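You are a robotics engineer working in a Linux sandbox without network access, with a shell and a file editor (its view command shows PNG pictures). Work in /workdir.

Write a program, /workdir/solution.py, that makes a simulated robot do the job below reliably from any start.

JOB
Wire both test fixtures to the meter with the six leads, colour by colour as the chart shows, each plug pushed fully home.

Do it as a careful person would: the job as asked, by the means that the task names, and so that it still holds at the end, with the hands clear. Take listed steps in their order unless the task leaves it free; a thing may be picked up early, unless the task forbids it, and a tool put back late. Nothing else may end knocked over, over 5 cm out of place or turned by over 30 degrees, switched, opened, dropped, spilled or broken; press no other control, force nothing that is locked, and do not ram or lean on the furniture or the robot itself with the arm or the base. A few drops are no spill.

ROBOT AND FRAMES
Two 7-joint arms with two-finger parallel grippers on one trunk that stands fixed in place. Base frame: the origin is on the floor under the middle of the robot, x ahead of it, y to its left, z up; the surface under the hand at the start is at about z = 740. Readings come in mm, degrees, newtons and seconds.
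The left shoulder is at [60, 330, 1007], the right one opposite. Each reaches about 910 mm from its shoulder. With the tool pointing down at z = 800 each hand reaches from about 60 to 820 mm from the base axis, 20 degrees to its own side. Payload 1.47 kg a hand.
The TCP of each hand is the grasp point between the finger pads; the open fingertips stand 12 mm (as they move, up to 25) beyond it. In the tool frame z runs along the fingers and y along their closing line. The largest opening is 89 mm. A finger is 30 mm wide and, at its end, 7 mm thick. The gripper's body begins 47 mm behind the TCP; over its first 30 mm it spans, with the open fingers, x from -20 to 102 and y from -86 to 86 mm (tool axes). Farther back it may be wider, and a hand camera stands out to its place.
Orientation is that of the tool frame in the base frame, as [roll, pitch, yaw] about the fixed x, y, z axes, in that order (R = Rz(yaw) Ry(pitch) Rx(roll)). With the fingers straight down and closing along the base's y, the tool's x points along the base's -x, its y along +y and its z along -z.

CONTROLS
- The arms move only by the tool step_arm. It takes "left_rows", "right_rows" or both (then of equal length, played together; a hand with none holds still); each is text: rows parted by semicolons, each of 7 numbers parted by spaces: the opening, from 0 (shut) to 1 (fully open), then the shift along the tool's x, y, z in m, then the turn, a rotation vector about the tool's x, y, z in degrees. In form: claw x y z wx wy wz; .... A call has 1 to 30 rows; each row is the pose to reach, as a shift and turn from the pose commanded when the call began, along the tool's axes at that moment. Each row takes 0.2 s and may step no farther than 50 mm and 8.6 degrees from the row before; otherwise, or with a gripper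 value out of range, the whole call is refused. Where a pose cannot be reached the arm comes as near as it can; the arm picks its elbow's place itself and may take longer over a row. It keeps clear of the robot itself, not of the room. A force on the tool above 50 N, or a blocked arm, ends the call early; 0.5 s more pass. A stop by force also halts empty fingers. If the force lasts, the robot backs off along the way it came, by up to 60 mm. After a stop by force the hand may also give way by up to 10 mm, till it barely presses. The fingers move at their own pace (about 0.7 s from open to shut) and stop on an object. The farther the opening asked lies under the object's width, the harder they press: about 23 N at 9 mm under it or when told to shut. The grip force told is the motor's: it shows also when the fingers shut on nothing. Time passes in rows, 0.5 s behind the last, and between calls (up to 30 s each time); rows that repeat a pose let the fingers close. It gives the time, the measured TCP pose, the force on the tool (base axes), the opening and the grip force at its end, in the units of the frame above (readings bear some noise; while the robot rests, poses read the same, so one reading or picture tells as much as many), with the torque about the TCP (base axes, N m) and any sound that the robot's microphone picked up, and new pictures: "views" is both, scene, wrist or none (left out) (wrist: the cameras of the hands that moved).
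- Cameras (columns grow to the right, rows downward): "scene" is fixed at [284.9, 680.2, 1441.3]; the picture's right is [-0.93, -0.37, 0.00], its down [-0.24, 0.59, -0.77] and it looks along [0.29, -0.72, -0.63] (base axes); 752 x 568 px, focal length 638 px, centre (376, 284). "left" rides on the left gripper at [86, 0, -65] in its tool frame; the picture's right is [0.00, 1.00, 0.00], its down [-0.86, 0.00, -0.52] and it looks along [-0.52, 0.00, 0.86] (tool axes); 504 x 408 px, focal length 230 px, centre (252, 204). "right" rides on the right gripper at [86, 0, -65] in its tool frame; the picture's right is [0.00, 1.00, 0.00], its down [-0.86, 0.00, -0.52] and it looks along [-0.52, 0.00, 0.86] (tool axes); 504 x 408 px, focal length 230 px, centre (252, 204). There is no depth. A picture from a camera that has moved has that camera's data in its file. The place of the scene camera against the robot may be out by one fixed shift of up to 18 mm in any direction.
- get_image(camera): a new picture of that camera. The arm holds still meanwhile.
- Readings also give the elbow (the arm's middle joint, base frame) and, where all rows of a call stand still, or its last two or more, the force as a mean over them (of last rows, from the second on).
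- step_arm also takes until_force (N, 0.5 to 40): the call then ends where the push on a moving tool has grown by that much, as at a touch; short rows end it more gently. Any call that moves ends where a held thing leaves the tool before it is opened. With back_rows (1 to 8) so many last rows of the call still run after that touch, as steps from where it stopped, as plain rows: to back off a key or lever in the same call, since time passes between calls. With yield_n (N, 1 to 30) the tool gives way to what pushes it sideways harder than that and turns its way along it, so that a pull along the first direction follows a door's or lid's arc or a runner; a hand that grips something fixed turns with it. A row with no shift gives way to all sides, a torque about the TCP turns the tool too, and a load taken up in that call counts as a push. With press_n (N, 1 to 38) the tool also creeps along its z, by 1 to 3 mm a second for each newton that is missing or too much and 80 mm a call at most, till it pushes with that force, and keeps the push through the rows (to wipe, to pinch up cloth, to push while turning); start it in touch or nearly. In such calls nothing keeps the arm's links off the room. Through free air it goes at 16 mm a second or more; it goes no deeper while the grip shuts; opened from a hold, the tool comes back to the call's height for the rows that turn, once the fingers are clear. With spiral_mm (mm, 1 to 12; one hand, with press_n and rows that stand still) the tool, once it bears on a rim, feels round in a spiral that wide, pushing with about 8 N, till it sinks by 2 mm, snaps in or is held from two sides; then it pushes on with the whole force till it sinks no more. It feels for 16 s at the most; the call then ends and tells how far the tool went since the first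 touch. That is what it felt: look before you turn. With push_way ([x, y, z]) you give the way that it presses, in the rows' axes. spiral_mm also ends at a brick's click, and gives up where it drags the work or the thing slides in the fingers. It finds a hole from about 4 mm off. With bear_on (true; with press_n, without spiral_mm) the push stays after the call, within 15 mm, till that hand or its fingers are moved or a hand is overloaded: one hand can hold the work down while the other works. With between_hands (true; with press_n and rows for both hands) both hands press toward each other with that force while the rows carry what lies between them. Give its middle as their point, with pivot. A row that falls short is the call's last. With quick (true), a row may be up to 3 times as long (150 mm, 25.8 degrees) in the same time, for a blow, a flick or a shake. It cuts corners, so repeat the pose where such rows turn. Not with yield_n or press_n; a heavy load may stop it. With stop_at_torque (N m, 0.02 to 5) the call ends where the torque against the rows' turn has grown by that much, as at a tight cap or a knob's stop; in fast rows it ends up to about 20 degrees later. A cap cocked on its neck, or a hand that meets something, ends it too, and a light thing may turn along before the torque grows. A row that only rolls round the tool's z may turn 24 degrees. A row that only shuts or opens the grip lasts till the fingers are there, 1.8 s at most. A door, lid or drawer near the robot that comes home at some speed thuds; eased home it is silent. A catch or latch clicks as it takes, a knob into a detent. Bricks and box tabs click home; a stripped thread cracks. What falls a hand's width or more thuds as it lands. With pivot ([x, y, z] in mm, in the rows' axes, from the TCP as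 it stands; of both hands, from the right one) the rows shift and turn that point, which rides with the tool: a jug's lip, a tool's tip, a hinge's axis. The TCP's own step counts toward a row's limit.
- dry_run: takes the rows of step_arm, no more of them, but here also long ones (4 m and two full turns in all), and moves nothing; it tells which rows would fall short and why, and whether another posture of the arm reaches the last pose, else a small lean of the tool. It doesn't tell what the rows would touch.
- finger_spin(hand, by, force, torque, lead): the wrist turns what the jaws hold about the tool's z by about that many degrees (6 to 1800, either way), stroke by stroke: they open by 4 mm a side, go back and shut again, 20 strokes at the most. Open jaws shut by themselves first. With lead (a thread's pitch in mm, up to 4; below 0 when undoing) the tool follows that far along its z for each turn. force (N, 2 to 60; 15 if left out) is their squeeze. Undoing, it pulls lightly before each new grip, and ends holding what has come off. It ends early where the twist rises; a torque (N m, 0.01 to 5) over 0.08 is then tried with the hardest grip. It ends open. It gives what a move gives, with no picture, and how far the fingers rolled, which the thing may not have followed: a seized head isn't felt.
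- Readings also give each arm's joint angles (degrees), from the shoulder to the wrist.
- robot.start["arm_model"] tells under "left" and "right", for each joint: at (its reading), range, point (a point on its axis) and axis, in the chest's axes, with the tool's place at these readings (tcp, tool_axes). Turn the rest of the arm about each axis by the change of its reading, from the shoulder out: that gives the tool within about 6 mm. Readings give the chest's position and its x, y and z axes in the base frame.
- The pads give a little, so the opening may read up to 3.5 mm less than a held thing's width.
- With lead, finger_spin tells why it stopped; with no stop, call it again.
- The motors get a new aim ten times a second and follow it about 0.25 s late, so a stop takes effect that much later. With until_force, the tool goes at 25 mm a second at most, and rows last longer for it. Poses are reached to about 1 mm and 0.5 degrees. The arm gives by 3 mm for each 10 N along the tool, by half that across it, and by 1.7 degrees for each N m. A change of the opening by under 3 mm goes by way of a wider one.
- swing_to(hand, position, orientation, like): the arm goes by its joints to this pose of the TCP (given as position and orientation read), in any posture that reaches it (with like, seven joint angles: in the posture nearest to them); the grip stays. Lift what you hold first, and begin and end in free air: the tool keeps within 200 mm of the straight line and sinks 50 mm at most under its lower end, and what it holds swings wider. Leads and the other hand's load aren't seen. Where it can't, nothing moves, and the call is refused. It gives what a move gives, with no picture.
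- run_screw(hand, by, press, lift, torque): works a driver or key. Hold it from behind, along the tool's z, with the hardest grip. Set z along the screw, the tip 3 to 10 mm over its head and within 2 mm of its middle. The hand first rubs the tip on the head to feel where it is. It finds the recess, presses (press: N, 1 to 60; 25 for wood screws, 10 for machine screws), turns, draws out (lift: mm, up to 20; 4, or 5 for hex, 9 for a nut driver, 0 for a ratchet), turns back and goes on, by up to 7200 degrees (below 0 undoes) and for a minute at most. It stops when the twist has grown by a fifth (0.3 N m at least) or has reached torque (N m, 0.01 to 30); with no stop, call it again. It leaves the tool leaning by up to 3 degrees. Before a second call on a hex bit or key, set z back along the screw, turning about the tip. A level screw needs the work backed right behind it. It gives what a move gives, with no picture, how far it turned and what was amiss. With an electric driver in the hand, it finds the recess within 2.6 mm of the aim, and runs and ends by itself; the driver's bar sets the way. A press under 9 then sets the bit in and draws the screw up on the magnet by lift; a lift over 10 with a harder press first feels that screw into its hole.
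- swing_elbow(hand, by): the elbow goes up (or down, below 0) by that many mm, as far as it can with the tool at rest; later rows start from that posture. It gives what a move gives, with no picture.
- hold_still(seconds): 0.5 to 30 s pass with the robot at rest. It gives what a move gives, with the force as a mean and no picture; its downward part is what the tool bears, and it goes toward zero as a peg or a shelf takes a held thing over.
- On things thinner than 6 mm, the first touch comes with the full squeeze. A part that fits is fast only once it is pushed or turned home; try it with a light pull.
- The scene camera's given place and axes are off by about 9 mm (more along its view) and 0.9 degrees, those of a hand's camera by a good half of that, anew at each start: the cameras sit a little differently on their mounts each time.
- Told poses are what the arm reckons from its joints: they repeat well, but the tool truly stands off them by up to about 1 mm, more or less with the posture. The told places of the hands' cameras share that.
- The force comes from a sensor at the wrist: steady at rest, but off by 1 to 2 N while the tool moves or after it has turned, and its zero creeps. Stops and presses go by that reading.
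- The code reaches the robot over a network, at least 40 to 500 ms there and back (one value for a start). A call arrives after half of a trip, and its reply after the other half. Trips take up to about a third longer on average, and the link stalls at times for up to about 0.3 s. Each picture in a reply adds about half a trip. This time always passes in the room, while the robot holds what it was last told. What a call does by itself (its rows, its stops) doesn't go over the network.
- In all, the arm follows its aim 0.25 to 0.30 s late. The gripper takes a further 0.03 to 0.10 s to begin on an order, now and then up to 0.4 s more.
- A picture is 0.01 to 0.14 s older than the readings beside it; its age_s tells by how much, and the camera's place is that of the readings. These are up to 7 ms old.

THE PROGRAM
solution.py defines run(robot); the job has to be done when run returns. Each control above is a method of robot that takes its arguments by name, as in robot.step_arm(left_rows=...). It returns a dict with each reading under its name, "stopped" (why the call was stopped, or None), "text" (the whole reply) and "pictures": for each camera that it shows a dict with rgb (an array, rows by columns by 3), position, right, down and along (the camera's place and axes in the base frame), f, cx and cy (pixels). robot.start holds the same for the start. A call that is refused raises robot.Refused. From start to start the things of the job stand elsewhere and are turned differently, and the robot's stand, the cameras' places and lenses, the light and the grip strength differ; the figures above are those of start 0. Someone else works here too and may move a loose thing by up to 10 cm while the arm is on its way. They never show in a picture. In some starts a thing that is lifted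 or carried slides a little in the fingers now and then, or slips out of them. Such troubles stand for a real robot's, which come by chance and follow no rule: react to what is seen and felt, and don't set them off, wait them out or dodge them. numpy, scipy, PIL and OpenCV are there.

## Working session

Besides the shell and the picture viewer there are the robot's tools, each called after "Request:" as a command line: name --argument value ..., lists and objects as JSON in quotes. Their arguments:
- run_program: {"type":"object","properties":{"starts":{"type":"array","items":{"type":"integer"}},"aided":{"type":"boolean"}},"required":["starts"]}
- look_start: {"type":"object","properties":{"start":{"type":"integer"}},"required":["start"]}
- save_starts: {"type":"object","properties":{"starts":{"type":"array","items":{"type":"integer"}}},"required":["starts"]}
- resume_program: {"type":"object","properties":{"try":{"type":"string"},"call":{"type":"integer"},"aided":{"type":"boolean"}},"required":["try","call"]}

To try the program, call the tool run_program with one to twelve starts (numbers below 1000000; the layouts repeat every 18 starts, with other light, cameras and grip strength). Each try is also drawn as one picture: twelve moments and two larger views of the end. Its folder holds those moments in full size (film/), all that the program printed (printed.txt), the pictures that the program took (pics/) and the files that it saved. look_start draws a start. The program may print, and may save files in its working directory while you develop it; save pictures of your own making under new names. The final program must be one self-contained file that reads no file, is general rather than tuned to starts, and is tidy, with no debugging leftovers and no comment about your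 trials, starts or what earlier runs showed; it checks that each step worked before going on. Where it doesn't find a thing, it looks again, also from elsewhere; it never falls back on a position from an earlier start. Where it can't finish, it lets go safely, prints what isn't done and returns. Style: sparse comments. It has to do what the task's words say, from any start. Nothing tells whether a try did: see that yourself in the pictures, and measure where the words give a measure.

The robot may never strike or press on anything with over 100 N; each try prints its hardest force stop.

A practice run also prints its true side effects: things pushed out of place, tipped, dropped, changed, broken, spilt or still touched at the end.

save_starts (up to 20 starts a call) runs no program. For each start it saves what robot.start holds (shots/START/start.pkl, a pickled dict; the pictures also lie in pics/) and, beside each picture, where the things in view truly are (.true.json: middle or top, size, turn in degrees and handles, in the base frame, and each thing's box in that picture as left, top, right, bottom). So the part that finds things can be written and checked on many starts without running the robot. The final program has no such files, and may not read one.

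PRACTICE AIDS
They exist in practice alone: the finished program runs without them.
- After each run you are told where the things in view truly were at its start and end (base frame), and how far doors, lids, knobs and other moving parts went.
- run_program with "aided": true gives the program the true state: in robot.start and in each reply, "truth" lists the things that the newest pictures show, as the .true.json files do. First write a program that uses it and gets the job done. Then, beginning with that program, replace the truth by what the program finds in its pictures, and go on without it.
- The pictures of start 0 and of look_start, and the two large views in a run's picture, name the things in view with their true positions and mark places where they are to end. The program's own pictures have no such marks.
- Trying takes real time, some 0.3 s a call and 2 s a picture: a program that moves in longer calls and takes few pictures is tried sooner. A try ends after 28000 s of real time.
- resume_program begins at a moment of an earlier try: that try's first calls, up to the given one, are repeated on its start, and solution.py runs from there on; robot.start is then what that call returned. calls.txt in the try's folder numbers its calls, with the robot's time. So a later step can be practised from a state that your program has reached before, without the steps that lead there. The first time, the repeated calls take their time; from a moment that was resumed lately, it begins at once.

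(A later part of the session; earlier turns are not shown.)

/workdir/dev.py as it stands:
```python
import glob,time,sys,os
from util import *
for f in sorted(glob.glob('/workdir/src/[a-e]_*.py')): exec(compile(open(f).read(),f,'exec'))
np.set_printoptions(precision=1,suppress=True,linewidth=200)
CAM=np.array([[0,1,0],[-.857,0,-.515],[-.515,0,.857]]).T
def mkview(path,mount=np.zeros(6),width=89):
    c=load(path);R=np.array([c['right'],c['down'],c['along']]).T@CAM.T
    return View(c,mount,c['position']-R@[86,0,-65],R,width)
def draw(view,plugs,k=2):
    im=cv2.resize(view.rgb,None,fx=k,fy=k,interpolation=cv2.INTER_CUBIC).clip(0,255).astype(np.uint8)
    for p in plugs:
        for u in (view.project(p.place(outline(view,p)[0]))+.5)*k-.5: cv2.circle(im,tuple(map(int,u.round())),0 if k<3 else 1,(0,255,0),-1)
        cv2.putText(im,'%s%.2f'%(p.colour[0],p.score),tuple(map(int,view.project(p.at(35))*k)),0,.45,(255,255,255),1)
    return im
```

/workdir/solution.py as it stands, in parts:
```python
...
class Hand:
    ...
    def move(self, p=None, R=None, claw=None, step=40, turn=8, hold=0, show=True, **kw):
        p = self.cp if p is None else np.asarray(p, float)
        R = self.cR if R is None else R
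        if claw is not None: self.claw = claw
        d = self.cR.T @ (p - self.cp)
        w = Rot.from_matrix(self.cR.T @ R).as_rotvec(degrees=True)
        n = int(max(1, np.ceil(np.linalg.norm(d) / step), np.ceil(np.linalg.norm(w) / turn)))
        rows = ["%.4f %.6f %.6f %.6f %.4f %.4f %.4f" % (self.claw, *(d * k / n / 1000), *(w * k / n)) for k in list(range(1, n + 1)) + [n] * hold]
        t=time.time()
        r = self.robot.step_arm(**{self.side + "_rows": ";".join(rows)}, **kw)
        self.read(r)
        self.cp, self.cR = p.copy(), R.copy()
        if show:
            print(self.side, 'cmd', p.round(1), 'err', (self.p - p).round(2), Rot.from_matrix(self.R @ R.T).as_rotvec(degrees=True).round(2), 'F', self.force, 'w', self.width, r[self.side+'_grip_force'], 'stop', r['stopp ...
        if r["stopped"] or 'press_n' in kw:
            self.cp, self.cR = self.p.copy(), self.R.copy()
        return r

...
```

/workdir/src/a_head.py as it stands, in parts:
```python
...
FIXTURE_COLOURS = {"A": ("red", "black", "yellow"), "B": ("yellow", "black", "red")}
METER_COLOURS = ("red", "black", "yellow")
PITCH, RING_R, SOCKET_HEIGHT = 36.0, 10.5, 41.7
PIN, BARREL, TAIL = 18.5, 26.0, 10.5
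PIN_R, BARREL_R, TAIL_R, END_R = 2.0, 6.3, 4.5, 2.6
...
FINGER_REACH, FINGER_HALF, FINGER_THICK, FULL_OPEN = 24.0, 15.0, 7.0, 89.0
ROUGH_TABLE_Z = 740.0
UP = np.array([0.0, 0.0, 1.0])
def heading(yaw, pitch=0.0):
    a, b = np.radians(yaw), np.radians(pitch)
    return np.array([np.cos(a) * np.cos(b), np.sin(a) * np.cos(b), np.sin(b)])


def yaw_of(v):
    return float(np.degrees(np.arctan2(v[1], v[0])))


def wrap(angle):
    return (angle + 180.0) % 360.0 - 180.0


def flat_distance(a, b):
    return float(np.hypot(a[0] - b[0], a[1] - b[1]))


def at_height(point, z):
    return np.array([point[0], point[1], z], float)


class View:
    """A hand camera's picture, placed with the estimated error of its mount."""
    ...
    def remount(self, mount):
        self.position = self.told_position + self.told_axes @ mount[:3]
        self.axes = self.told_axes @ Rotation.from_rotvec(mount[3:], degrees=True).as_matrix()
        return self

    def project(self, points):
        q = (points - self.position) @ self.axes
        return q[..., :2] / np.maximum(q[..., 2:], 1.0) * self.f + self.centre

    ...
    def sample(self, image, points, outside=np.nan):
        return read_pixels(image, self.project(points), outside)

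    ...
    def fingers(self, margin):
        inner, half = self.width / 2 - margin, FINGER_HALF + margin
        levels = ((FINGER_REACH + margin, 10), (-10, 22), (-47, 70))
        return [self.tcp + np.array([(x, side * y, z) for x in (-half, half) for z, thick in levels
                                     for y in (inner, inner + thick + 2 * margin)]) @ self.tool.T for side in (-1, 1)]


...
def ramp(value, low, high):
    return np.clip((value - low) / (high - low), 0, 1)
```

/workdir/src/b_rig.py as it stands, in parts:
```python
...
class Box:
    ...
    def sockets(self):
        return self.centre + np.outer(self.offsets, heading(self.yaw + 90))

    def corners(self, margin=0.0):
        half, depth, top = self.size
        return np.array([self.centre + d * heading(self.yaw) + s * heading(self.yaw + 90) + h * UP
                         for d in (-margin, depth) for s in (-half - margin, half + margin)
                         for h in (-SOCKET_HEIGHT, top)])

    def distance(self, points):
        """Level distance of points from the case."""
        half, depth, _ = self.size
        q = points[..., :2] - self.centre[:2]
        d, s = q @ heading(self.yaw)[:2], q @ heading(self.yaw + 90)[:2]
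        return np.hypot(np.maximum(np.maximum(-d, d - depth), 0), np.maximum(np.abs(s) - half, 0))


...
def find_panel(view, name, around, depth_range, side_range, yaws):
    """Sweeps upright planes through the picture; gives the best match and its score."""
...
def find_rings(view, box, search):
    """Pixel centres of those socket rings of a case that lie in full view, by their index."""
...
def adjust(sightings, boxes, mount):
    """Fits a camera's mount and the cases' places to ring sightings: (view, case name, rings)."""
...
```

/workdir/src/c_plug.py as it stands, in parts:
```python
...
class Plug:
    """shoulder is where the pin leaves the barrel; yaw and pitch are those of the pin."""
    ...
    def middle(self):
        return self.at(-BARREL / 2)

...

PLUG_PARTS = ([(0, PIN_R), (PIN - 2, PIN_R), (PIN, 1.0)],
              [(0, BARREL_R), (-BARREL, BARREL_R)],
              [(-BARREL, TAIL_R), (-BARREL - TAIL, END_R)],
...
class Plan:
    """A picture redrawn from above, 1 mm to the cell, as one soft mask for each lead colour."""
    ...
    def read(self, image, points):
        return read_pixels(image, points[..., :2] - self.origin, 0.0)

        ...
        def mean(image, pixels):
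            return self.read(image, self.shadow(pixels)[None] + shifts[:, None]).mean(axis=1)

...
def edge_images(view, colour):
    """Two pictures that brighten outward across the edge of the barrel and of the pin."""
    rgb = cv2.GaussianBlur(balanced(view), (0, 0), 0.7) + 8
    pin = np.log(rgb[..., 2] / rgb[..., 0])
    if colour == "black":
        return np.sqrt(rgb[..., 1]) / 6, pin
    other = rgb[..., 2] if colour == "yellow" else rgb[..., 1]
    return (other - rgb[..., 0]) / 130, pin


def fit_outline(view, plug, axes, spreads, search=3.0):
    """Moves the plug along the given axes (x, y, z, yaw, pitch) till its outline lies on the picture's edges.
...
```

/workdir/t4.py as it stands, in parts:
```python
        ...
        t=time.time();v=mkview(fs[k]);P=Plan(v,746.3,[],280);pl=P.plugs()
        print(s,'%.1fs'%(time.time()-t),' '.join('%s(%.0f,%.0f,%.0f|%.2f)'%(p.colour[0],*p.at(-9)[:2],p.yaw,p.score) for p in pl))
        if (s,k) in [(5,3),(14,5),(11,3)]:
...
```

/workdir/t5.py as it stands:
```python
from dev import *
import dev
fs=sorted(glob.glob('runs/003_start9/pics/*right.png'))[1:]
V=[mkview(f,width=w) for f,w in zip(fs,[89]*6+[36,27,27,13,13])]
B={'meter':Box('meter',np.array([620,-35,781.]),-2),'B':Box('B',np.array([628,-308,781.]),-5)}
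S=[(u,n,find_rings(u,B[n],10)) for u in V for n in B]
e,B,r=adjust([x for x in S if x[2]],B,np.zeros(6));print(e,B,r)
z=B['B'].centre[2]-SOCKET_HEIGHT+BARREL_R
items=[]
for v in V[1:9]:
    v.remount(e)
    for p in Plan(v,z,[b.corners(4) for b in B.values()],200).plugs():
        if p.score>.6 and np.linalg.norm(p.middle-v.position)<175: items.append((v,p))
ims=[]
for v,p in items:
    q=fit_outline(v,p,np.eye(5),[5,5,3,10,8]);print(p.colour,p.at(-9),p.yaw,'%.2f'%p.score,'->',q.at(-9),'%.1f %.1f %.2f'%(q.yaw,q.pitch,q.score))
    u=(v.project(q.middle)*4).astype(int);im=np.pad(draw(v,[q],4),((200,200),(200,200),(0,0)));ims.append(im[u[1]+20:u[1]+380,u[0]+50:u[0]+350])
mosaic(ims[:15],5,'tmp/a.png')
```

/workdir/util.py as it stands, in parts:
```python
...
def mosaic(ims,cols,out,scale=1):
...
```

View /workdir/tmp/a.png

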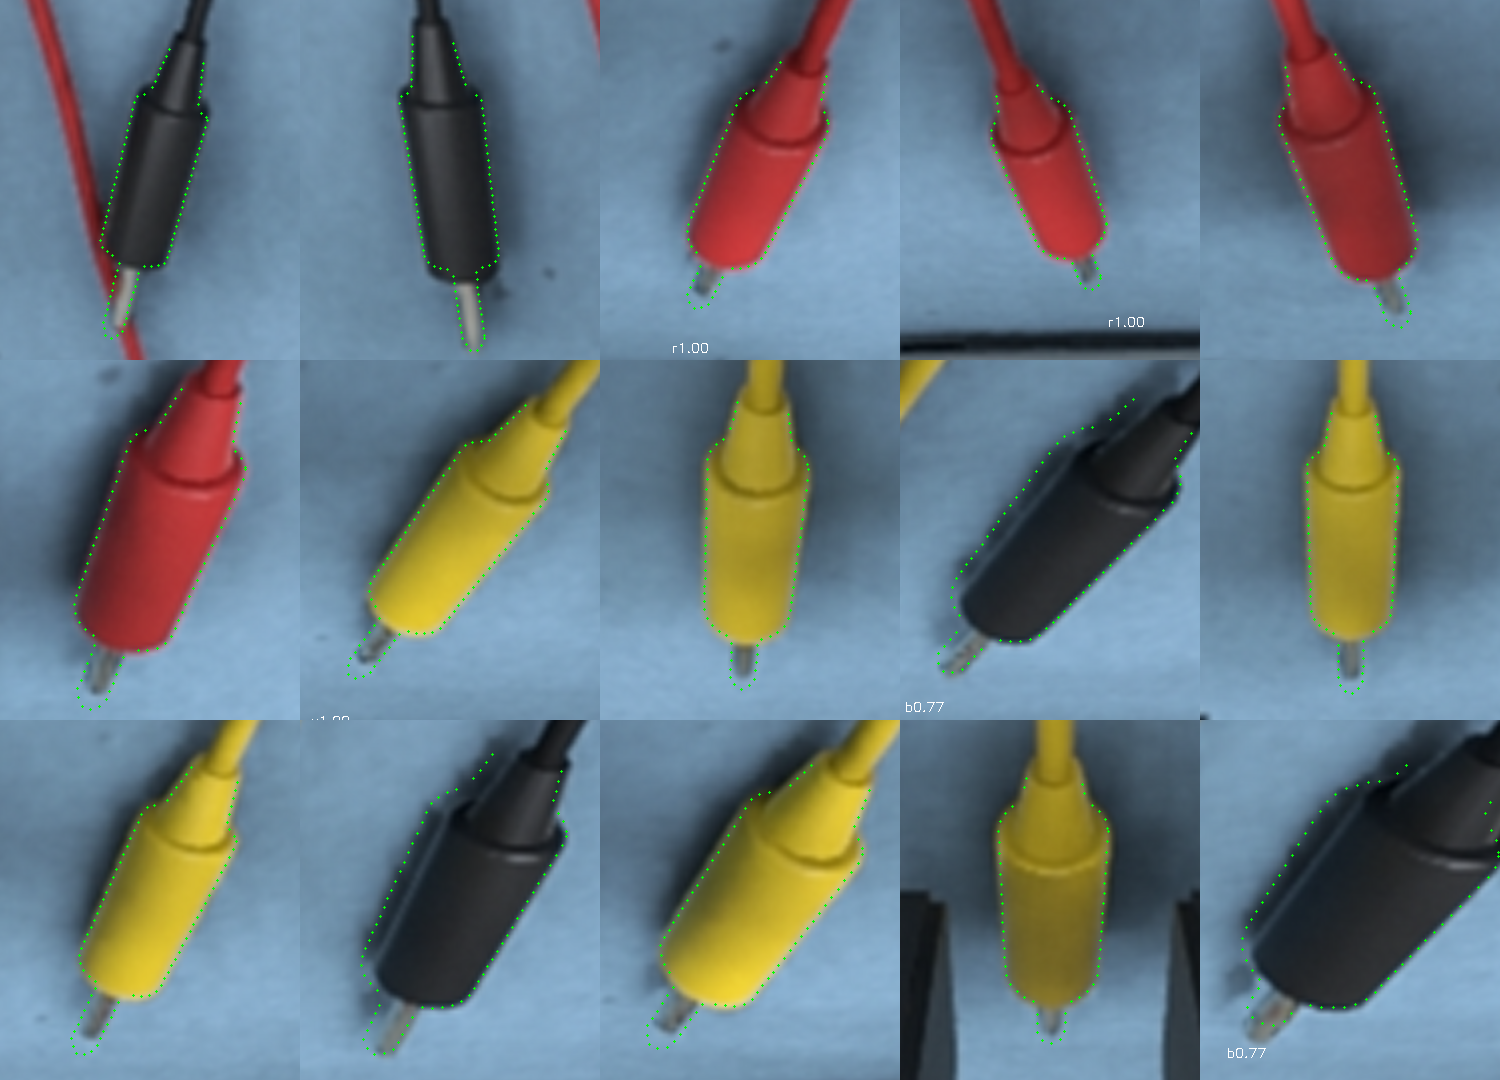

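```bash
cd /workdir; cat > t6.py <<'E'
exec(open('t5.py').read().split('items=[]')[0])
ims=[]
for v,c,yaw in [(V[1],[449,-364],-12.5),(V[1],[466,-319],-23),(V[4],[537,-139],-10.3)]:
    v.remount(e);c=at_height(c,z)
    G=c+np.arange(-35,35,.1)[None,:,None]*heading(yaw)+np.arange(-10,10,.1)[:,None,None]*heading(yaw+90)
    im=v.sample(v.rgb,G,0)*1.4;im[:12,::50]=255;im[:6,::10]=255;im[-12:,::50]=255;ims.append(im)
    d=c-v.position;print(d@heading(yaw)/-d[2],d@heading(yaw+90)/-d[2])
fs=sorted(glob.glob('runs/005_start9/pics/*right.png'));print([f[-13:-10] for f in fs])
a=np.vstack(ims)
b=[cv2.resize(np.array(Image.open(f).convert('RGB'))[190:340,205:305]*1.8,None,fx=4,fy=4,interpolation=cv2.INTER_CUBIC) for f in fs[-4:-2]]
mosaic([np.hstack([a]+b)],1,'tmp/a.png')
E
python3 t6.py
```

```text
[-1.4 -0.8  3.9  0.5 -0.1  0.1] {'meter': Box(name='meter', centre=array([620.5, -37.3, 781.7]), yaw=np.float64(-2.0879068557331957)), 'B': Box(name='B', centre=array([ 628.5, -310.3,  781.7]), yaw=np.float64(-4.844254474184736))} 0.3552656701703768
0.5207383462208506 -0.32229072658209196
0.5578989243670319 0.09736828972096172
1.2131538052493331 0.021230222329534996
['012', '013', '015', '016', '018', '019', '034', '048', '093']
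```

View /workdir/tmp/a.png

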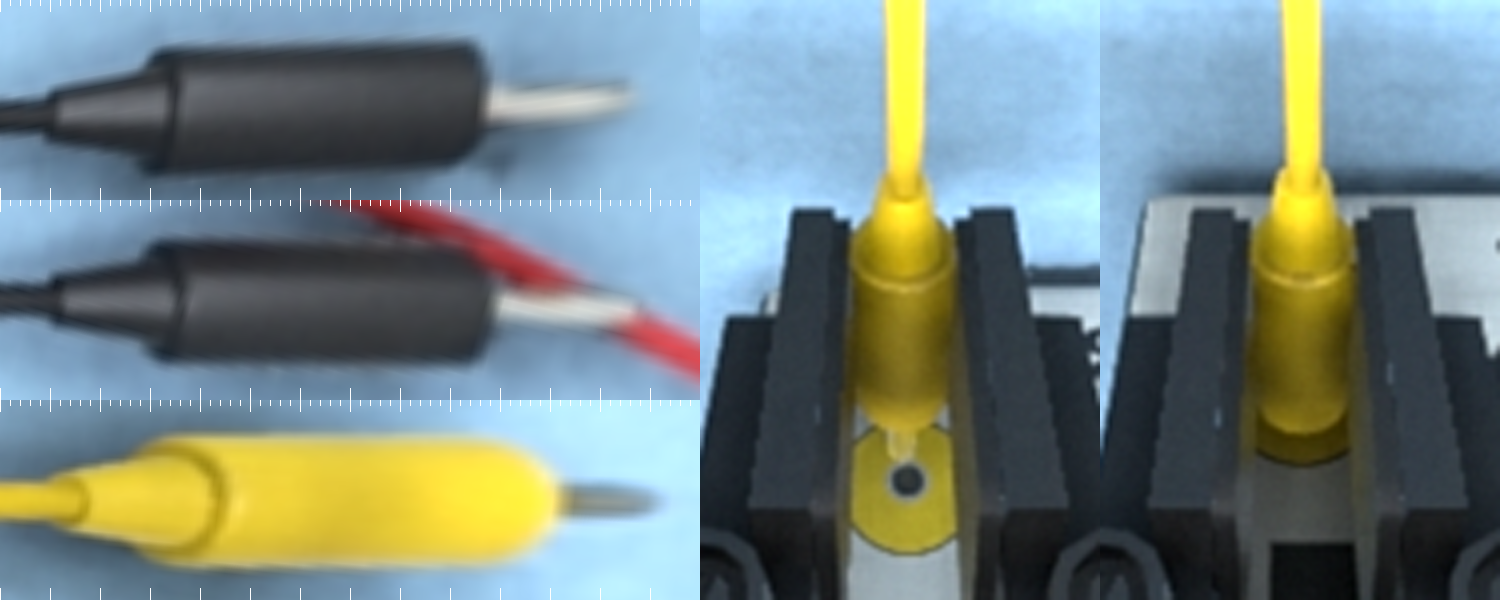

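```bash
cd /workdir; python3 - <<'E'
s=open('src/c_plug.py').read()
s=s.replace("return np.sqrt(rgb[..., 1]) / 6, pin","return np.log(np.maximum(0.5 * (rgb[..., 1] + rgb[..., 2] - rgb[..., 0]), 4)) * 0.7, pin")
s=s.replace('''              [(0, BARREL_R), (-BARREL, BARREL_R)],''','''              [(0, BARREL_R - 0.6), (-0.6, BARREL_R), (0.6 - BARREL, BARREL_R), (-BARREL, BARREL_R - 0.6)],''')
s=s.replace("(PIN - 2, PIN_R), (PIN, 1.0)","(PIN - 5, PIN_R), (PIN - 1, 1.4), (PIN, 0.6)")
open('src/c_plug.py','w').write(s)
E
cat > t7.py <<'E'
exec(open('t5.py').read().split('ims=[]')[0].replace('print(e,B,r)',''))
R=np.array([(p.colour=='black',q.middle[2],q.pitch,q.score) for v,p in items for q in [fit_outline(v,p,np.eye(5),[5,5,3,10,8])]])
for b in (0,1): print(sys.argv[1],b,R[R[:,0]==b,1],R[R[:,0]==b,2],'%.2f'%R[R[:,0]==b,3].mean())
E
for d in "18.0, 30.0, 10.5" "17.0, 30.0, 10.5" "17.0, 31.0, 10.5"; do sed -i "s/^PIN, BARREL, TAIL = .*/PIN, BARREL, TAIL = $d/" src/a_head.py; python3 t7.py "$d"; done
```

```text
18.0, 30.0, 10.5 0 [745.8 745.8 747.2 747.5 746.1 746.6 746.8 746.1 746.4 746.  747.6 746.3] [ 0.5 -0.5 -1.2 -1.3  0.4 -0.8 -1.1 -0.2 -1.1  0.2 -2.6 -0.1] 1.00
18.0, 30.0, 10.5 1 [740.2 739.8 741.2 757.2 753.2] [ 5.2  2.8  3.8 -7.9 -9. ] 0.86
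17.0, 30.0, 10.5 0 [745.8 745.9 747.1 747.5 746.1 746.7 746.8 746.2 746.4 746.  747.6 746.2] [ 0.3 -0.6 -1.  -1.2  0.4 -0.8 -1.1 -0.3 -0.9  0.1 -2.6  0.2] 1.00
17.0, 30.0, 10.5 1 [740.1 739.7 741.2 757.1 753.3] [ 4.7  4.7  3.6 -8.1 -8.6] 0.86
17.0, 31.0, 10.5 0 [745.7 745.8 746.9 747.3 746.  746.5 746.6 745.9 746.2 746.  747.4 746.1] [-1.2 -2.  -2.5 -2.7 -1.5 -2.4 -3.  -2.2 -2.  -1.2 -3.4 -0.9] 1.00
17.0, 31.0, 10.5 1 [739.5 738.7 741.  756.9 753.1] [ 1.6  2.5  1.8 -9.2 -9.7] 0.86
```

```bash
cd /workdir; sed -i "s/^PIN, BARREL, TAIL = .*/PIN, BARREL, TAIL = 18.0, 30.0, 10.5/" src/a_head.py
cat >> src/b_rig.py <<'E'


def find_hole(view, point, yaw, ring_is_black):
    """The socket's hole near the expected point, at the same height; None if it isn't seen."""
    left = heading(yaw + 90)
    s, h = np.meshgrid(*[np.arange(-4.5, 4.6, 0.3)] * 2)
    r = np.hypot(s, h)
    keep = (r < 4.5) & (h > -2.6)
    rim = 1.0 if ring_is_black else 0.7
    model = rim * ramp(r, 1.6, 2.8) + (-1.0 if ring_is_black else 0.3) * ramp(r, 2.7, 3.9)
    model = model[keep] - model[keep].mean()
    steps = np.arange(-3.5, 3.6, 0.2)
    centres = point + (steps[:, None, None] * left + steps[None, :, None] * UP).reshape(-1, 3)
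    patch = np.outer(s[keep], left) + np.outer(h[keep], UP)
    seen = view.sample(0.7 * view.rgb[..., 0] + 0.3 * view.rgb[..., 1], centres[:, None] + patch, 0.0)
    seen = seen - seen.mean(axis=1, keepdims=True)
    scores = seen @ model / (np.linalg.norm(seen, axis=1) * np.linalg.norm(model) + 1e-6)
    LOG("      hole score %.2f" % scores.max())  # DEBUG
    if scores.max() < 0.55:
        return None
    ray = view.ray(view.project(centres[scores.argmax()]))
    return view.position + ray * (point[2] - view.position[2]) / ray[2]
E
cat > src/e_hand.py <<'E'


# ---------------------------------------------------------------- arms

def tool_axes(yaw, tilt):
    """Fingers down, the camera looking along yaw, the fingertips swung forward by tilt."""
    return Rotation.from_euler("ZY", [yaw, -tilt], degrees=True).as_matrix() @ np.diag([-1.0, 1.0, -1.0])


@dataclass
class Pose:
    """nip is the point between the ends of the fingers."""
    nip: np.ndarray
    yaw: float
    tilt: float

    @property
    def axes(self):
        return tool_axes(self.yaw, self.tilt)

    @property
    def tcp(self):
        return self.nip - FINGER_REACH * self.axes[:, 2]

    def shifted(self, shift):
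        return Pose(self.nip + shift, self.yaw, self.tilt)

    def at_height(self, z):
        return Pose(at_height(self.nip, z), self.yaw, self.tilt)

    def toward(self, other, share):
        return Pose(self.nip + share * (other.nip - self.nip), self.yaw + share * (other.yaw - self.yaw),
                    self.tilt + share * (other.tilt - self.tilt))


def camera_pose(position, yaw, tilt):
    return Pose(position + tool_axes(yaw, tilt) @ [-86.0, 0.0, 65.0 + FINGER_REACH], yaw, tilt)


class Hand:
    """One arm, with its own camera's measure of the cases and the table."""

    def __init__(self, robot, side):
        self.robot, self.side = robot, side
        self.sign = 1 if side == "left" else -1
        self.shoulder = np.add(robot.start["chest position"], robot.start["arm_model"][side]["point"][0])
        self.mount = np.zeros(6)
        self.boxes = {}
        self.table = ROUGH_TABLE_Z
        self.read(robot.start)
        self.opening = self.width

    def read(self, reply):
        self.tcp = np.array(reply[self.side + "_position"], float)
        self.axes = Rotation.from_euler("xyz", reply[self.side + "_orientation"], degrees=True).as_matrix()
        self.force = np.array(reply.get(self.side + "_mean force", reply[self.side + "_ft_force"]), float)
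        self.width = reply[self.side + "_width"]
        self.stopped = reply["stopped"]
        self.sounds = " ".join(re.findall(r"heard: (.*)", reply["text"]))

    def own_yaw(self, yaw):
        """The same direction, reached by turning the way that this wrist has room."""
        return wrap(yaw - 60 * self.sign) + 60 * self.sign

    @property
    def pose(self):
        ahead = -self.axes[:, 0]
        return Pose(self.tcp + FINGER_REACH * self.axes[:, 2], self.own_yaw(yaw_of(ahead)),
                    float(np.degrees(np.arcsin(ahead[2]))))

    def rows(self, poses):
        rows = []
        for pose in poses:
            shift = (pose.tcp - self.tcp) @ self.axes / 1000
            turn = Rotation.from_matrix(self.axes.T @ pose.axes).as_rotvec(degrees=True)
            rows.append(" ".join(f"{v:.5f}" for v in (min(self.opening / FULL_OPEN, 1.0), *shift, *turn)))
        return {self.side + "_rows": ";".join(rows)}

    def move(self, *goals, opening=None, step=40.0, settle=0, **options):
        """Goes through the goals on straight lines; False if the call was stopped."""
        if opening is not None:
            self.opening = opening
        poses, last = [], self.pose
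        for goal in goals:
            turn = np.hypot(goal.yaw - last.yaw, goal.tilt - last.tilt)
            count = int(max(np.linalg.norm(goal.nip - last.nip) / step, turn / 7.5)) + 1
            poses += [last.toward(goal, (k + 1) / count) for k in range(count)]
            last = goal
        poses += [last] * settle
        for first in range(0, len(poses), 30):
            self.read(self.robot.step_arm(**self.rows(poses[first:first + 30]), **options))
            MOVED(self, last, options)  # DEBUG
            if self.stopped:
                return False
        return True

    def set_opening(self, opening):
        self.opening = opening
        row = f"{min(opening / FULL_OPEN, 1.0):.4f} 0 0 0 0 0 0"
        self.read(self.robot.step_arm(**{self.side + "_rows": row}))

    def reaches(self, *goals):
        reply = self.robot.dry_run(**self.rows(goals))
        LOG("   dry", {k: v for k, v in reply.items() if k not in ("truth", "pictures")})  # DEBUG
        return "short" not in reply["text"]

    def look(self):
        picture = self.robot.get_image(camera=self.side)["pictures"][self.side]
        return View(picture, self.mount, self.tcp, self.axes, self.width)
E
cat > src/f_job.py <<'E'


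# ---------------------------------------------------------------- the job

NIP_BEHIND_SHOULDER = 18.5
CARRY_HEIGHT = 60.0
OVER_CASES = 150.0


@dataclass
class Held:
    """A plug in the fingers: its shoulder in the tool frame, and the tool's tilt at which it lies level."""
    colour: str
    shoulder: np.ndarray
    tilt: float

    @staticmethod
    def of(plug, hand):
        return Held(plug.colour, (plug.shoulder - hand.tcp) @ hand.axes, hand.pose.tilt - plug.pitch)

    def plug(self, hand):
        return Plug(self.colour, hand.tcp + hand.axes @ self.shoulder, hand.pose.yaw, hand.pose.tilt - self.tilt)

    def pose(self, tip, yaw):
        axes = tool_axes(yaw, self.tilt)
        return Pose(tip - PIN * heading(yaw) + axes @ (FINGER_REACH * UP - self.shoulder), yaw, self.tilt)


class Job:
    def __init__(self, robot):
        self.hands = {"A": Hand(robot, "left"), "B": Hand(robot, "right")}
        self.boxes = {}
        self.active = None

    def park(self, hand):
        self.travel(hand, Pose(np.array([330.0, hand.sign * 400.0, 1030.0]), hand.sign * 30.0, 0.0))

    def use(self, hand):
        if self.active is not hand:
            for other in self.hands.values():
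                if other is not hand:
                    self.park(other)
        self.active = hand

    def clearance(self, point):
        return min([float(box.distance(point)) for box in self.boxes.values()], default=0.0)

    def travel(self, hand, goal, opening=None):
        start = hand.pose
        near = min(self.clearance(start.toward(goal, s).nip) for s in np.linspace(0, 1, 20))
        z = hand.table + (OVER_CASES if near < 100 else CARRY_HEIGHT + 10)
        if start.nip[2] < z - 30 and opening is not None:
            hand.move(start.at_height(z))
        via = [p.at_height(z) for p in (hand.pose, goal) if p.nip[2] < z - 2]
        return hand.move(*via, goal, opening=opening, settle=1)

    def survey(self, name):
        hand = self.hands[name]
        self.use(hand)
        z = ROUGH_TABLE_Z + SOCKET_HEIGHT
        middle = self.boxes["meter"].centre[1] if self.boxes else -60.0
        self.travel(hand, camera_pose(np.array([280.0, middle + hand.sign * 130, z + 180]), 0.0, 30.0), FULL_OPEN)
        view = hand.look()
        meter, score = find_panel(view, "meter", np.array([650, middle, z]), 150, 220, np.arange(-12, 13, 4))
        ahead, left = heading(meter.yaw), heading(meter.yaw + 90)
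        self.boxes.setdefault("meter", meter)
        self.travel(hand, camera_pose(meter.centre + hand.sign * 190 * left - 250 * ahead + 120 * UP, meter.yaw, 32.0))
        views = [view, hand.look()]
        fixture, fscore = find_panel(views[1], name, meter.centre + hand.sign * 275 * left, 70, 70, meter.yaw + np.arange(-36, 37, 6))
        LOG("panels", meter, score, fixture, fscore)  # DEBUG
        boxes = {"meter": meter, name: fixture}
        self.boxes[name] = fixture

        def fit(search):
            sightings = [(v, n, find_rings(v.remount(hand.mount), b, search)) for v in views for n, b in boxes.items()]
            hand.mount, fitted, miss = adjust([s for s in sightings if s[2]], boxes, hand.mount)
            boxes.update(fitted)
            LOG("  fit", [len(s[2]) for s in sightings], hand.mount, [np.r_[b.centre, b.yaw] for b in boxes.values()], "%.2f" % miss)  # DEBUG

        fit(12)
        half = boxes["meter"].centre + hand.sign * 2 * PITCH * left
        for target, yaw, tilt in ((half, meter.yaw - hand.sign * 25, 25), (half, meter.yaw + hand.sign * 10, 6),
                                  (boxes[name].centre, boxes[name].yaw + hand.sign * 30, 25),
                                  (boxes[name].centre, boxes[name].yaw, 6)):
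            back, high = (190, 110) if tilt > 10 else (150, 145)
            hand.move(camera_pose(target - back * heading(yaw) + high * UP, yaw, tilt), settle=1)
            views.append(hand.look())
        fit(7)
        for v in views: KEEP("survey", v, hand)  # DEBUG
        hand.boxes = boxes
        hand.table = boxes["meter"].centre[2] - SOCKET_HEIGHT
        self.boxes.update(boxes)

    def solids(self):
        return [box.corners(4) for box in self.boxes.values()]

    def overview(self, hand, y):
        self.use(hand)
        meter = self.boxes["meter"]
        position = np.array([meter.centre[0] - 255, y, hand.table + 320])
        yaw = hand.sign * max(0.0, hand.sign * yaw_of(position + [86, 0, 0] - hand.shoulder))
        self.travel(hand, camera_pose(position, yaw, -8.0), FULL_OPEN)
        view = hand.look()
        KEEP("over", view, hand)  # DEBUG
        plan = Plan(view, hand.table + BARREL_R, self.solids() + [s for p in self.seated for s in p.solids(2.5)[1:3]], 360)
        plugs = plan.plugs()
        LOG("overview", " ".join("%s(%.0f,%.0f,%.0f|%.2f)" % (p.colour[0], *p.at(-10)[:2], p.yaw, p.score) for p in plugs))  # DEBUG
        return plugs

    def stretch(self, hand, pose):
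        return np.linalg.norm(pose.tcp - 247 * pose.axes[:, 2] - hand.shoulder)

    def socket(self, hand, name, index):
        box = hand.boxes.get(name, self.boxes[name])
        return box.sockets()[index], box.yaw

    def pick(self, hand, plug, tilt):
        self.use(hand)
        yaw = hand.own_yaw(plug.yaw)
        self.travel(hand, Pose(at_height(plug.at(-NIP_BEHIND_SHOULDER), hand.table + 55), yaw, tilt), 22)
        view = hand.look()
        plan = Plan(view, hand.table + BARREL_R, self.solids(), 170)
        near = [p for p in plan.plugs([plug.colour]) if flat_distance(p.middle, plug.middle) < 25]
        KEEP("hover", view, hand, near[0] if near else plug)  # DEBUG
        if not near:
            return None
        plug = fit_outline(view, near[0], np.eye(5)[[0, 1, 3]], [3, 3, 8], 2.0)
        CHECK("hover", plug)  # DEBUG
        grip = Pose(at_height(plug.at(-NIP_BEHIND_SHOULDER), hand.table + FINGER_HALF * np.sin(np.radians(tilt))),
                    hand.own_yaw(plug.yaw), tilt)
        hand.move(grip.shifted(50 * UP), grip.shifted(16 * UP), step=15)
        hand.move(grip.shifted(-4 * UP), step=3, until_force=4)
        LOG("    touch at %.1f" % (hand.pose.nip[2] - grip.nip[2]))  # DEBUG
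        hand.move(hand.pose.shifted(0.8 * UP))
        hand.set_opening(0)
        LOG("    width", hand.width)  # DEBUG
        side = heading(hand.pose.yaw + 90)
        plug = Plug(plug.colour, plug.shoulder - (plug.shoulder - hand.pose.nip) @ side * side, hand.pose.yaw)
        view = hand.look()
        KEEP("grip", view, hand, plug)  # DEBUG
        if not 11.5 < hand.width < 14.2:
            hand.set_opening(22)
            return None
        plug = fit_outline(view, plug, np.eye(5)[:2], [2, 2], 2.0)
        CHECK("grip", plug)  # DEBUG
        return Held.of(plug, hand)

    def carry(self, hand, held, goal):
        lifted = hand.pose.at_height(goal.nip[2])
        back = -heading(self.boxes["meter"].yaw)
        path = [lifted]
        for share in np.linspace(0, 1, 6)[1:-1]:
            pose = lifted.toward(goal, share)
            while self.clearance(pose.nip + 37 * heading(pose.yaw)) < 25:
                pose = pose.shifted(5 * back)
            path.append(pose)
        return hand.move(*path, goal, step=22, settle=1)

    def measure(self, hand, held):
        view, plug = hand.look(), held.plug(hand)
        KEEP("stage", view, hand, plug)  # DEBUG
        CHECK("carried", plug)  # DEBUG
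        axes = [[*heading(plug.yaw), 0, 0], [*heading(plug.yaw + 90), 0, 0], [0, 0, 1, 0, 0], [0, 0, 0, 0, 1]]
        CHECK("stage", fit_outline(view, plug, axes, [2, 1, 1, 3], 2.0))  # DEBUG
        return held

    def insert(self, hand, held, name, index):
        point, yaw = self.socket(hand, name, index)
        ahead = heading(yaw)
        lift = (CARRY_HEIGHT + BARREL_R - SOCKET_HEIGHT) * UP
        self.carry(hand, held, held.pose(point - 95 * ahead + lift, yaw))
        held = self.measure(hand, held)
        if not 11.5 < hand.width < 14.2:
            return False
        hand.move(held.pose(point - 14 * ahead + lift, yaw), held.pose(point - 14 * ahead, yaw),
                  held.pose(point - 8 * ahead, yaw), step=15, settle=1)
        view = hand.look()
        KEEP("near", view, hand, held.plug(hand), (point, yaw, name, index))  # DEBUG
        hole = find_hole(view, point, yaw, name == "meter" and held.colour == "black")
        if hole is not None:
            LOG("    hole off", hole - point)  # DEBUG
            point = hole
        for dz in (0, 1.5, -1.5):
            hand.move(held.pose(point - 3 * ahead + dz * UP, yaw), step=4)
            LOG("    before", held.plug(hand).at(PIN) - point)  # DEBUG
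            hand.move(held.pose(point - 2 * ahead + dz * UP, yaw), held.pose(point + 10 * ahead + dz * UP, yaw), step=2, until_force=5.5)
            depth = (held.plug(hand).at(PIN) - point) @ ahead
            LOG("    probe", held.plug(hand).at(PIN) - point, hand.force)  # DEBUG
            if depth > 4.5:
                hand.move(hand.pose.shifted(22 * ahead), step=3, until_force=16)
                LOG("    push", held.plug(hand).at(PIN) - point, hand.force, hand.sounds)  # DEBUG
                CHECK("home", held.plug(hand))  # DEBUG
                break
        else:
            return False
        hand.set_opening(21)
        hand.move(hand.pose.shifted(30 * UP), step=15)
        KEEP("after", hand.look(), hand, Plug(held.colour, point, yaw))  # DEBUG
        self.seated.append(Plug(held.colour, point, yaw))
        return True

    def run(self):
        self.seated = []
        self.survey("B")
        self.survey("A")
        for side, colour in (("A", "yellow"), ("A", "black"), ("A", "red"), ("B", "yellow"), ("B", "red"), ("B", "black")):
            own = self.hands[side]
            targets = [("meter", METER_COLOURS.index(colour) + (3 if side == "B" else 0)), (side, FIXTURE_COLOURS[side].index(colour))]
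            for k, (name, index) in enumerate(targets):
                for attempt in range(2):
                    LOG("==", side, colour, name, index)  # DEBUG
                    plugs = [p for p in self.overview(own, self.boxes["meter"].centre[1] + own.sign * 200) if p.colour == colour]
                    plugs = sorted(plugs, key=lambda p: -own.sign * p.middle[1])[:2 - k]
                    if not plugs:
                        break
                    plug = plugs[-1]
                    point, yaw = self.socket(own, name, index)
                    options = [(h, t) for t in (6, 10, 14, 18) for h in sorted(self.hands.values(), key=lambda h: h is not own)
                               if max(self.stretch(h, Pose(plug.at(-18), plug.yaw, t)), self.stretch(h, Pose(point - 10 * heading(yaw), yaw, t))) < 700]
                    hand, tilt = options[0]
                    held = self.pick(hand, plug, tilt)
                    if held and self.insert(hand, held, name, index):
                        break
                    if held:
                        hand.move(hand.pose.shifted(-40 * heading(yaw)))
                        hand.move(hand.pose.at_height(hand.table + 6), step=10)
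                        hand.set_opening(22)
        for hand in self.hands.values():
            self.overview(hand, self.boxes["meter"].centre[1] + hand.sign * 200)
        self.park(self.active)


def run(robot):
    robot = Spy(robot)  # DEBUG
    job = Job(robot)
    h = job.hands["A"]  # DEBUG
    for p in [Pose(np.array([600, 300, 745.]), y, 6) for y in (0, -40, -70)] + [Pose(np.array([830, 300, 745.]), 10, 6)]: h.reaches(p)  # DEBUG
    job.run()
E
cat > src/z_debug.py <<'E'


import pickle, time
np.set_printoptions(precision=1, suppress=True, linewidth=200)
DBG = {"truth": None, "calls": 0, "clock": 0, "n": 0, "t0": time.time()}


class Spy:
    def __init__(self, robot):
        self._r = robot
        self.start, self.Refused = robot.start, robot.Refused
        DBG["truth"] = robot.start.get("truth")

    def __getattr__(self, name):
        def call(**kw):
            r = getattr(self._r, name)(**kw)
            DBG["calls"] += 1
            DBG["clock"] = r.get("clock", DBG["clock"])
            if r.get("truth"): DBG["truth"] = r["truth"]
            if name == "step_arm":
                DBG["last"] = r
                heard = re.findall(r"heard: (.*)", r["text"])
                if heard and heard != ["snap"]: LOG("    !heard", heard)
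            return r
        return call


def LOG(*a):
    with open("log.txt", "a") as f:
        print("[%d %.0f]" % (DBG["calls"], DBG["clock"]), " ".join(str(x) for x in a).replace("array", ""), file=f)


def MOVED(hand, goal, options):
    err = np.linalg.norm(hand.pose.nip - goal.nip)
    if (hand.stopped and "as much as was asked" not in hand.stopped) or (not options and (err > 3 or abs(hand.pose.yaw - goal.yaw) > 2)) or np.linalg.norm(hand.force) > 12:
        LOG("    !move", hand.side, goal.nip, "%.0f %.0f" % (goal.yaw, goal.tilt), "err %.1f %.1f" % (err, hand.pose.yaw - goal.yaw), hand.force, hand.stopped, DBG["last"][hand.side + "_joint angles"])


def KEEP(tag, view, hand, plug=None, extra=None):
    DBG["n"] += 1
    d = dict(rgb=cv2.imencode(".png", view.rgb.astype(np.uint8))[1], f=view.f, cx=view.centre[0] + .5, cy=view.centre[1] + .5, position=view.told_position,
             right=view.told_axes[:, 0], down=view.told_axes[:, 1], along=view.told_axes[:, 2], mount=hand.mount, tcp=view.tcp, tool=view.tool,
             width=view.width, side=hand.side, table=hand.table, boxes={n: (b.centre, b.yaw) for n, b in hand.boxes.items()},
             plug=plug and (plug.colour, plug.shoulder, plug.yaw, plug.pitch), truth=DBG["truth"], extra=extra)
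    pickle.dump(d, open("v%03d_%s.pkl" % (DBG["calls"], tag), "wb"))


def CHECK(tag, plug):
    c = plug.at(-9.5)
    T = [t for t in DBG["truth"] or [] if t["name"] == plug.colour + " plug" and np.linalg.norm(t["centre"] - c) < 25]
    s = ""
    if T:
        t = T[0]
        s = "| est-true %s yaw %.1f truetilt %s" % (c - t["centre"], (plug.yaw - t["yaw"]) % 180 - 90, t.get("tilt"))
    LOG("    %s %s yaw %.1f pitch %.1f score %.2f %s" % (tag, c, plug.yaw, plug.pitch, plug.score, s))
E
cat > build.sh <<'E'
#!/bin/sh
# ./build.sh -> debug build;  ./build.sh final -> clean build
cd /workdir
if [ "$1" = final ]; then cat src/[a-y]_*.py | grep -v '# DEBUG$' > solution.py; else cat src/*.py > solution.py; fi
python3 -c "import solution" && wc -l solution.py
E
chmod +x build.sh; ./build.sh
```

```text
842 solution.py
```

Request:
run_program --starts '[9]' --aided true

```text
start 9: the program ran to its end; ended at 352 s after 239 calls; force stops 0; side effects: none; picture: runs/007_start9/film.png
truly, at the start (base frame, mm): red test lead middle [373.0, 336.0, 743.0]; red plug middle [512.0, 331.0, 746.0], turned -102.0 degrees; red plug middle [490.0, 272.0, 746.0], turned -105.0 degrees; black test lead middle [417.0, 0.0, 743.0]; black plug middle [550.0, 29.0, 746.0], turned -91.0 degrees; black plug middle [549.0, -35.0, 746.0], turned -91.0 degrees; yellow test lead middle [391.0, 237.0, 743.0]; yellow plug middle [520.0, 196.0, 746.0], turned -118.0 degrees; yellow plug middle [488.0, 140.0, 746.0], turned -124.0 degrees; yellow test lead middle [414.0, -83.0, 743.0]; yellow plug middle [550.0, -75.0, 746.0], turned -100.0 degrees; yellow plug middle [539.0, -138.0, 746.0], turned -100.0 degrees; black test lead middle [335.0, -294.0, 743.0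]; black plug middle [467.0, -319.0, 746.0], turned -112.0 degrees; black plug middle [450.0, -363.0, 746.0], turned -104.0 degrees; red test lead middle [430.0, -295.0, 743.0]
truly, at the end (base frame, mm): red test lead middle [480.0, 162.0, 761.0]; red plug middle [590.0, 268.0, 782.0], turned -90.0 degrees; red plug middle [614.0, 72.0, 782.0], turned -92.0 degrees; black test lead middle [459.0, 28.0, 752.0]; black plug middle [552.0, 31.0, 747.0], turned -112.0 degrees; black plug middle [613.0, 36.0, 782.0], turned -92.0 degrees; yellow test lead middle [479.0, 91.0, 760.0]; yellow plug middle [590.0, 196.0, 782.0], turned -89.0 degrees; yellow plug middle [612.0, 0.0, 782.0], turned -92.0 degrees; yellow test lead middle [453.0, -123.0, 750.0]; yellow plug middle [551.0, -75.0, 747.0], turned -100.0 degrees; yellow plug middle [607.0, -144.0, 782.0], turned -92.0 degrees; black test lead middle [353.0, -281.0, 743.0]; black plug middle [508.0, -273.0, 747.0], turned -96.0 degrees; black plug middle [450.0, -363.0, 747.0], turned -104.0 degrees; red test lead middle [502.0, -209.0, 760.0]
```

```bash
cd /workdir; cut -c1-330 runs/007_start9/log.txt | head -75
```

```text
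[1 0]    dry {'stopped': None, 'text': 'every row is in reach', 'every row is in reach': ''}
[2 0]    dry {'stopped': None, 'text': 'every row is in reach', 'every row is in reach': ''}
[3 0]    dry {'stopped': None, 'text': 'left hand would fall short: row 1 (row 1: joint 7 at its end (1 is at the shoulder); short by 115.0 mm and 19.0 degrees; another posture of the arm reaches the last pose)', 'left hand would fall short': 'row 1 (row 1: joint 7 at its end (1 is at the shoulder); short by 115.0 mm and 19.0 de
[4 0]    dry {'stopped': None, 'text': 'left hand would fall short: row 1 (row 1: the arm is stretched; short by 26.0 mm and 1.0 degrees; no clear posture reaches the last pose from here; it does with the tool turned by [5.0, -30.0, 0.0] degrees about the base axes)', 'left hand would fall short': 'row 1 (row 1: the arm is stret
[9 9] panels Box(name='meter', centre=([629. , -30. , 781.7]), yaw=0.0) 0.9088798 Box(name='B', centre=([ 636.3, -311.8,  781.7]), yaw=-6.0) 0.6463565
[9 9]   fit [6, 3, 5, 3] [ 0.1 -1.3  1.3  0.4 -0.1  0.1] [([618.5, -35.5, 782.9,  -1.8]), ([ 626.8, -309.4,  782.9,   -5.1])] 0.05
[17 18]   fit [6, 3, 5, 3, 6, 1, 6, 3, 0, 3, 1, 3] [-1.4 -0.6  3.6  0.4 -0.1  0. ] [([620.4, -37.1, 782.2,  -1.9]), ([ 628.9, -310.6,  782.2,   -4.9])] 0.14
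[22 29] panels Box(name='meter', centre=([623.2, -33.2, 781.7]), yaw=-4.0) 0.91120625 Box(name='A', centre=([605.6, 235.9, 781.7]), yaw=2.0) 0.60552806
[22 29]   fit [6, 3, 5, 3] [-0.8 -0.1  1.4 -0.1  0.1 -0.1] [([623.9, -33.7, 782.5,  -2. ]), ([603.5, 235.2, 782.5,   0.4])] 0.06
[30 38]   fit [6, 3, 5, 3, 6, 1, 6, 2, 1, 3, 2, 3] [-5.6 -0.6 -1.2  0.   0.1 -0.2] [([620.5, -38.2, 782.5,  -1.9]), ([599.9, 230.5, 782.5,   0.4])] 0.17
[30 38] == A yellow meter 2
[33 41] overview r(490,270,-15|0.93) y(539,-140,-10|0.92) r(512,330,-10|0.91) y(550,-77,-10|0.90) y(487,138,-35|0.89) b(546,-35,0|0.85) y(519,194,-30|0.82) b(544,29,0|0.44)
[35 47]     hover [487.8 138.6 747.1] yaw -34.1 pitch 0.0 score 1.00 | est-true [-0.2 -1.4  1.1] yaw -0.1 truetilt 90
[37 51]     touch at 0.4
[39 53]     width 12.9
[40 53]     grip [486.6 137.8 747.1] yaw -33.8 pitch 0.0 score 0.79 | est-true [-0.4 -1.2  1.1] yaw 0.2 truetilt 90
[42 56]     carried [499.6   1.6 807. ] yaw -2.1 pitch 0.1 score 0.00 | est-true [ 0.6 -1.4  1. ] yaw -0.1 truetilt 90
[42 56]     stage [501.2   1.6 805.6] yaw -2.1 pitch 1.8 score 1.00 | est-true [ 2.2 -1.4 -0.4] yaw -0.1 truetilt 90
[44 59]       hole score 0.98
[44 59]     hole off [-0.5  0.5  0. ]
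[45 60]     before [-2.4 -0.1  0.8]
[46 63]     probe [ 9.8 -0.1  0.4] [-2.1  1.9  0.9]
[47 65]     push [19.  -0.4  0.2] [-2.   0.6  1.6] snap
[47 65]     home [612.7  -1.4 782.8] yaw -1.6 pitch -0.2 score 0.00 | est-true [ 0.7 -1.4  0.8] yaw 0.4 truetilt 90
[50 67] == A yellow A 2
[53 70] overview r(490,271,-15|0.95) r(512,330,-10|0.94) y(539,-140,-10|0.93) y(550,-77,-10|0.92) y(522,198,35|0.83) b(547,-35,0|0.82) b(543,29,0|0.43)
[55 74]     hover [522.8 197.9 747.1] yaw 32.3 pitch 0.0 score 1.00 | est-true [ 0.8 -1.1  0.1] yaw 0.3 truetilt 90
[57 78]     touch at 0.6
[59 80]     width 12.9
[60 80]     grip [523.7 197.9 747.1] yaw 32.2 pitch 0.0 score 0.85 | est-true [ 1.7 -0.1  0.1] yaw 0.2 truetilt 90
[62 83]     carried [477.2 193.9 806.9] yaw 0.6 pitch 0.2 score 0.00 | est-true [ 1.2 -1.1  0.9] yaw 0.6 truetilt 91
[62 83]     stage [478.8 193.5 805.8] yaw 0.6 pitch 2.7 score 0.98 | est-true [ 2.8 -1.5 -0.2] yaw 0.6 truetilt 91
[64 86]       hole score 0.94
[64 86]     hole off [-0.6 -0.1  0. ]
[65 87]     before [-2.6 -0.  -0.4]
[66 89]     probe [ 9.4  0.8 -0.1] [-2.3  1.2  0.8]
[67 91]     push [19.2  1.  -0.4] [-1.3  0.6  0.1] snap
[67 91]     home [591.3 195.  782.4] yaw 0.7 pitch -0.6 score 0.00 | est-true [ 1.3 -1.   0.4] yaw 0.7 truetilt 91
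[70 93] == A black meter 1
[73 97] overview r(490,271,-15|0.96) r(512,330,-10|0.93) y(539,-140,-10|0.92) y(549,-76,-10|0.89) b(547,-35,0|0.81) b(543,29,0|0.45)
[75 100]     hover [549.3 -36.2 747.1] yaw -0.9 pitch 0.0 score 1.00 | est-true [ 0.3 -1.2  1.1] yaw 0.1 truetilt 90
[77 105]     touch at 0.7
[79 106]     width 12.9
[80 106]     grip [548.7 -37.1 747.1] yaw -0.9 pitch 0.0 score 0.85 | est-true [-0.3 -1.1  1.1] yaw 0.1 truetilt 90
[82 109]     carried [500.7  38.  806.4] yaw -1.9 pitch -0.4 score 0.00 | est-true [-0.3 -1.   0.4] yaw 0.1 truetilt 90
[82 109]     stage [503.5  38.  805. ] yaw -1.9 pitch -1.3 score 0.87 | est-true [ 2.5 -1.  -1. ] yaw 0.1 truetilt 90
[84 112]       hole score 0.93
[84 112]     hole off [-0.5  0.5  0. ]
[85 113]     before [-3.1  0.7 -0.4]
[86 115]     probe [9.1 0.1 0.5] [-2.1  1.8  1.1]
[87 117]     push [18.3 -0.1 -0.3] [-1.2  1.  -0.4] snap
[87 117]     home [613.2  35.2 782.5] yaw -2.1 pitch -0.4 score 0.00 | est-true [ 0.2 -0.8  0.5] yaw -0.1 truetilt 91
[90 119] == A black A 1
[93 123] overview r(490,270,-15|0.95) r(513,329,-10|0.92) y(538,-140,-10|0.91) y(550,-77,-10|0.91)
[93 123] == A red meter 0
[95 125] overview r(489,271,-15|0.95) r(512,330,-10|0.94) y(550,-77,-10|0.91) y(539,-140,-10|0.91)
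[97 128]     hover [490.1 270.6 747.1] yaw -15.3 pitch 0.0 score 1.00 | est-true [ 0.1 -1.4  1.1] yaw -0.3 truetilt 90
[99 132]     touch at 0.6
[101 133]     width 13.2
[102 133]     grip [489.4 269.1 747.1] yaw -15.3 pitch 0.0 score 0.84 | est-true [ 0.4 -1.9  1.1] yaw 0.7 truetilt 90
[104 137]     carried [501.5  72.8 806.9] yaw -2.0 pitch 0.1 score 0.00 | est-true [ 0.5 -2.2  0.9] yaw 0.0 truetilt 90
[104 137]     stage [502.4  73.5 806.5] yaw -2.0 pitch 0.7 score 0.96 | est-true [ 1.4 -1.5  0.5] yaw 0.0 truetilt 90
[106 140]       hole score 0.86
[106 140]     hole off [-0.2  0.5  0. ]
[107 141]     before [-2.9 -0.3 -0.3]
[108 143]     probe [ 9.7 -0.4  0.3] [-2.5 -0.3 -0.1]
[109 145]     push [18.4 -0.9  0.1] [-1.6 -0.5 -0.5] snap
[109 145]     home [614.9  70.3 782.9] yaw -2.0 pitch -0.6 score 0.00 | est-true [ 0.9 -1.7  0.9] yaw 0.0 truetilt 90
[112 147] == A red A 0
[115 151] overview r(511,332,50|0.94) y(538,-139,-10|0.91) y(549,-76,-10|0.90)
[117 154]     hover [512.3 333.6 747.1] yaw 49.2 pitch 0.0 score 1.00 | est-true [ 0.3 -0.4  0.1] yaw 0.2 truetilt 90
[119 158]     touch at 0.7
[121 160]     width 12.9
[122 160]     grip [512.9 334.  747.1] yaw 49.2 pitch 0.0 score 0.72 | est-true [ 0.9 -0.   0.1] yaw 0.2 truetilt 91
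[124 164]     carried [477.6 265.4 807.2] yaw 0.3 pitch -0.3 score 0.00 | est-true [-0.4 -0.6  0.2] yaw 0.3 truetilt 90
```

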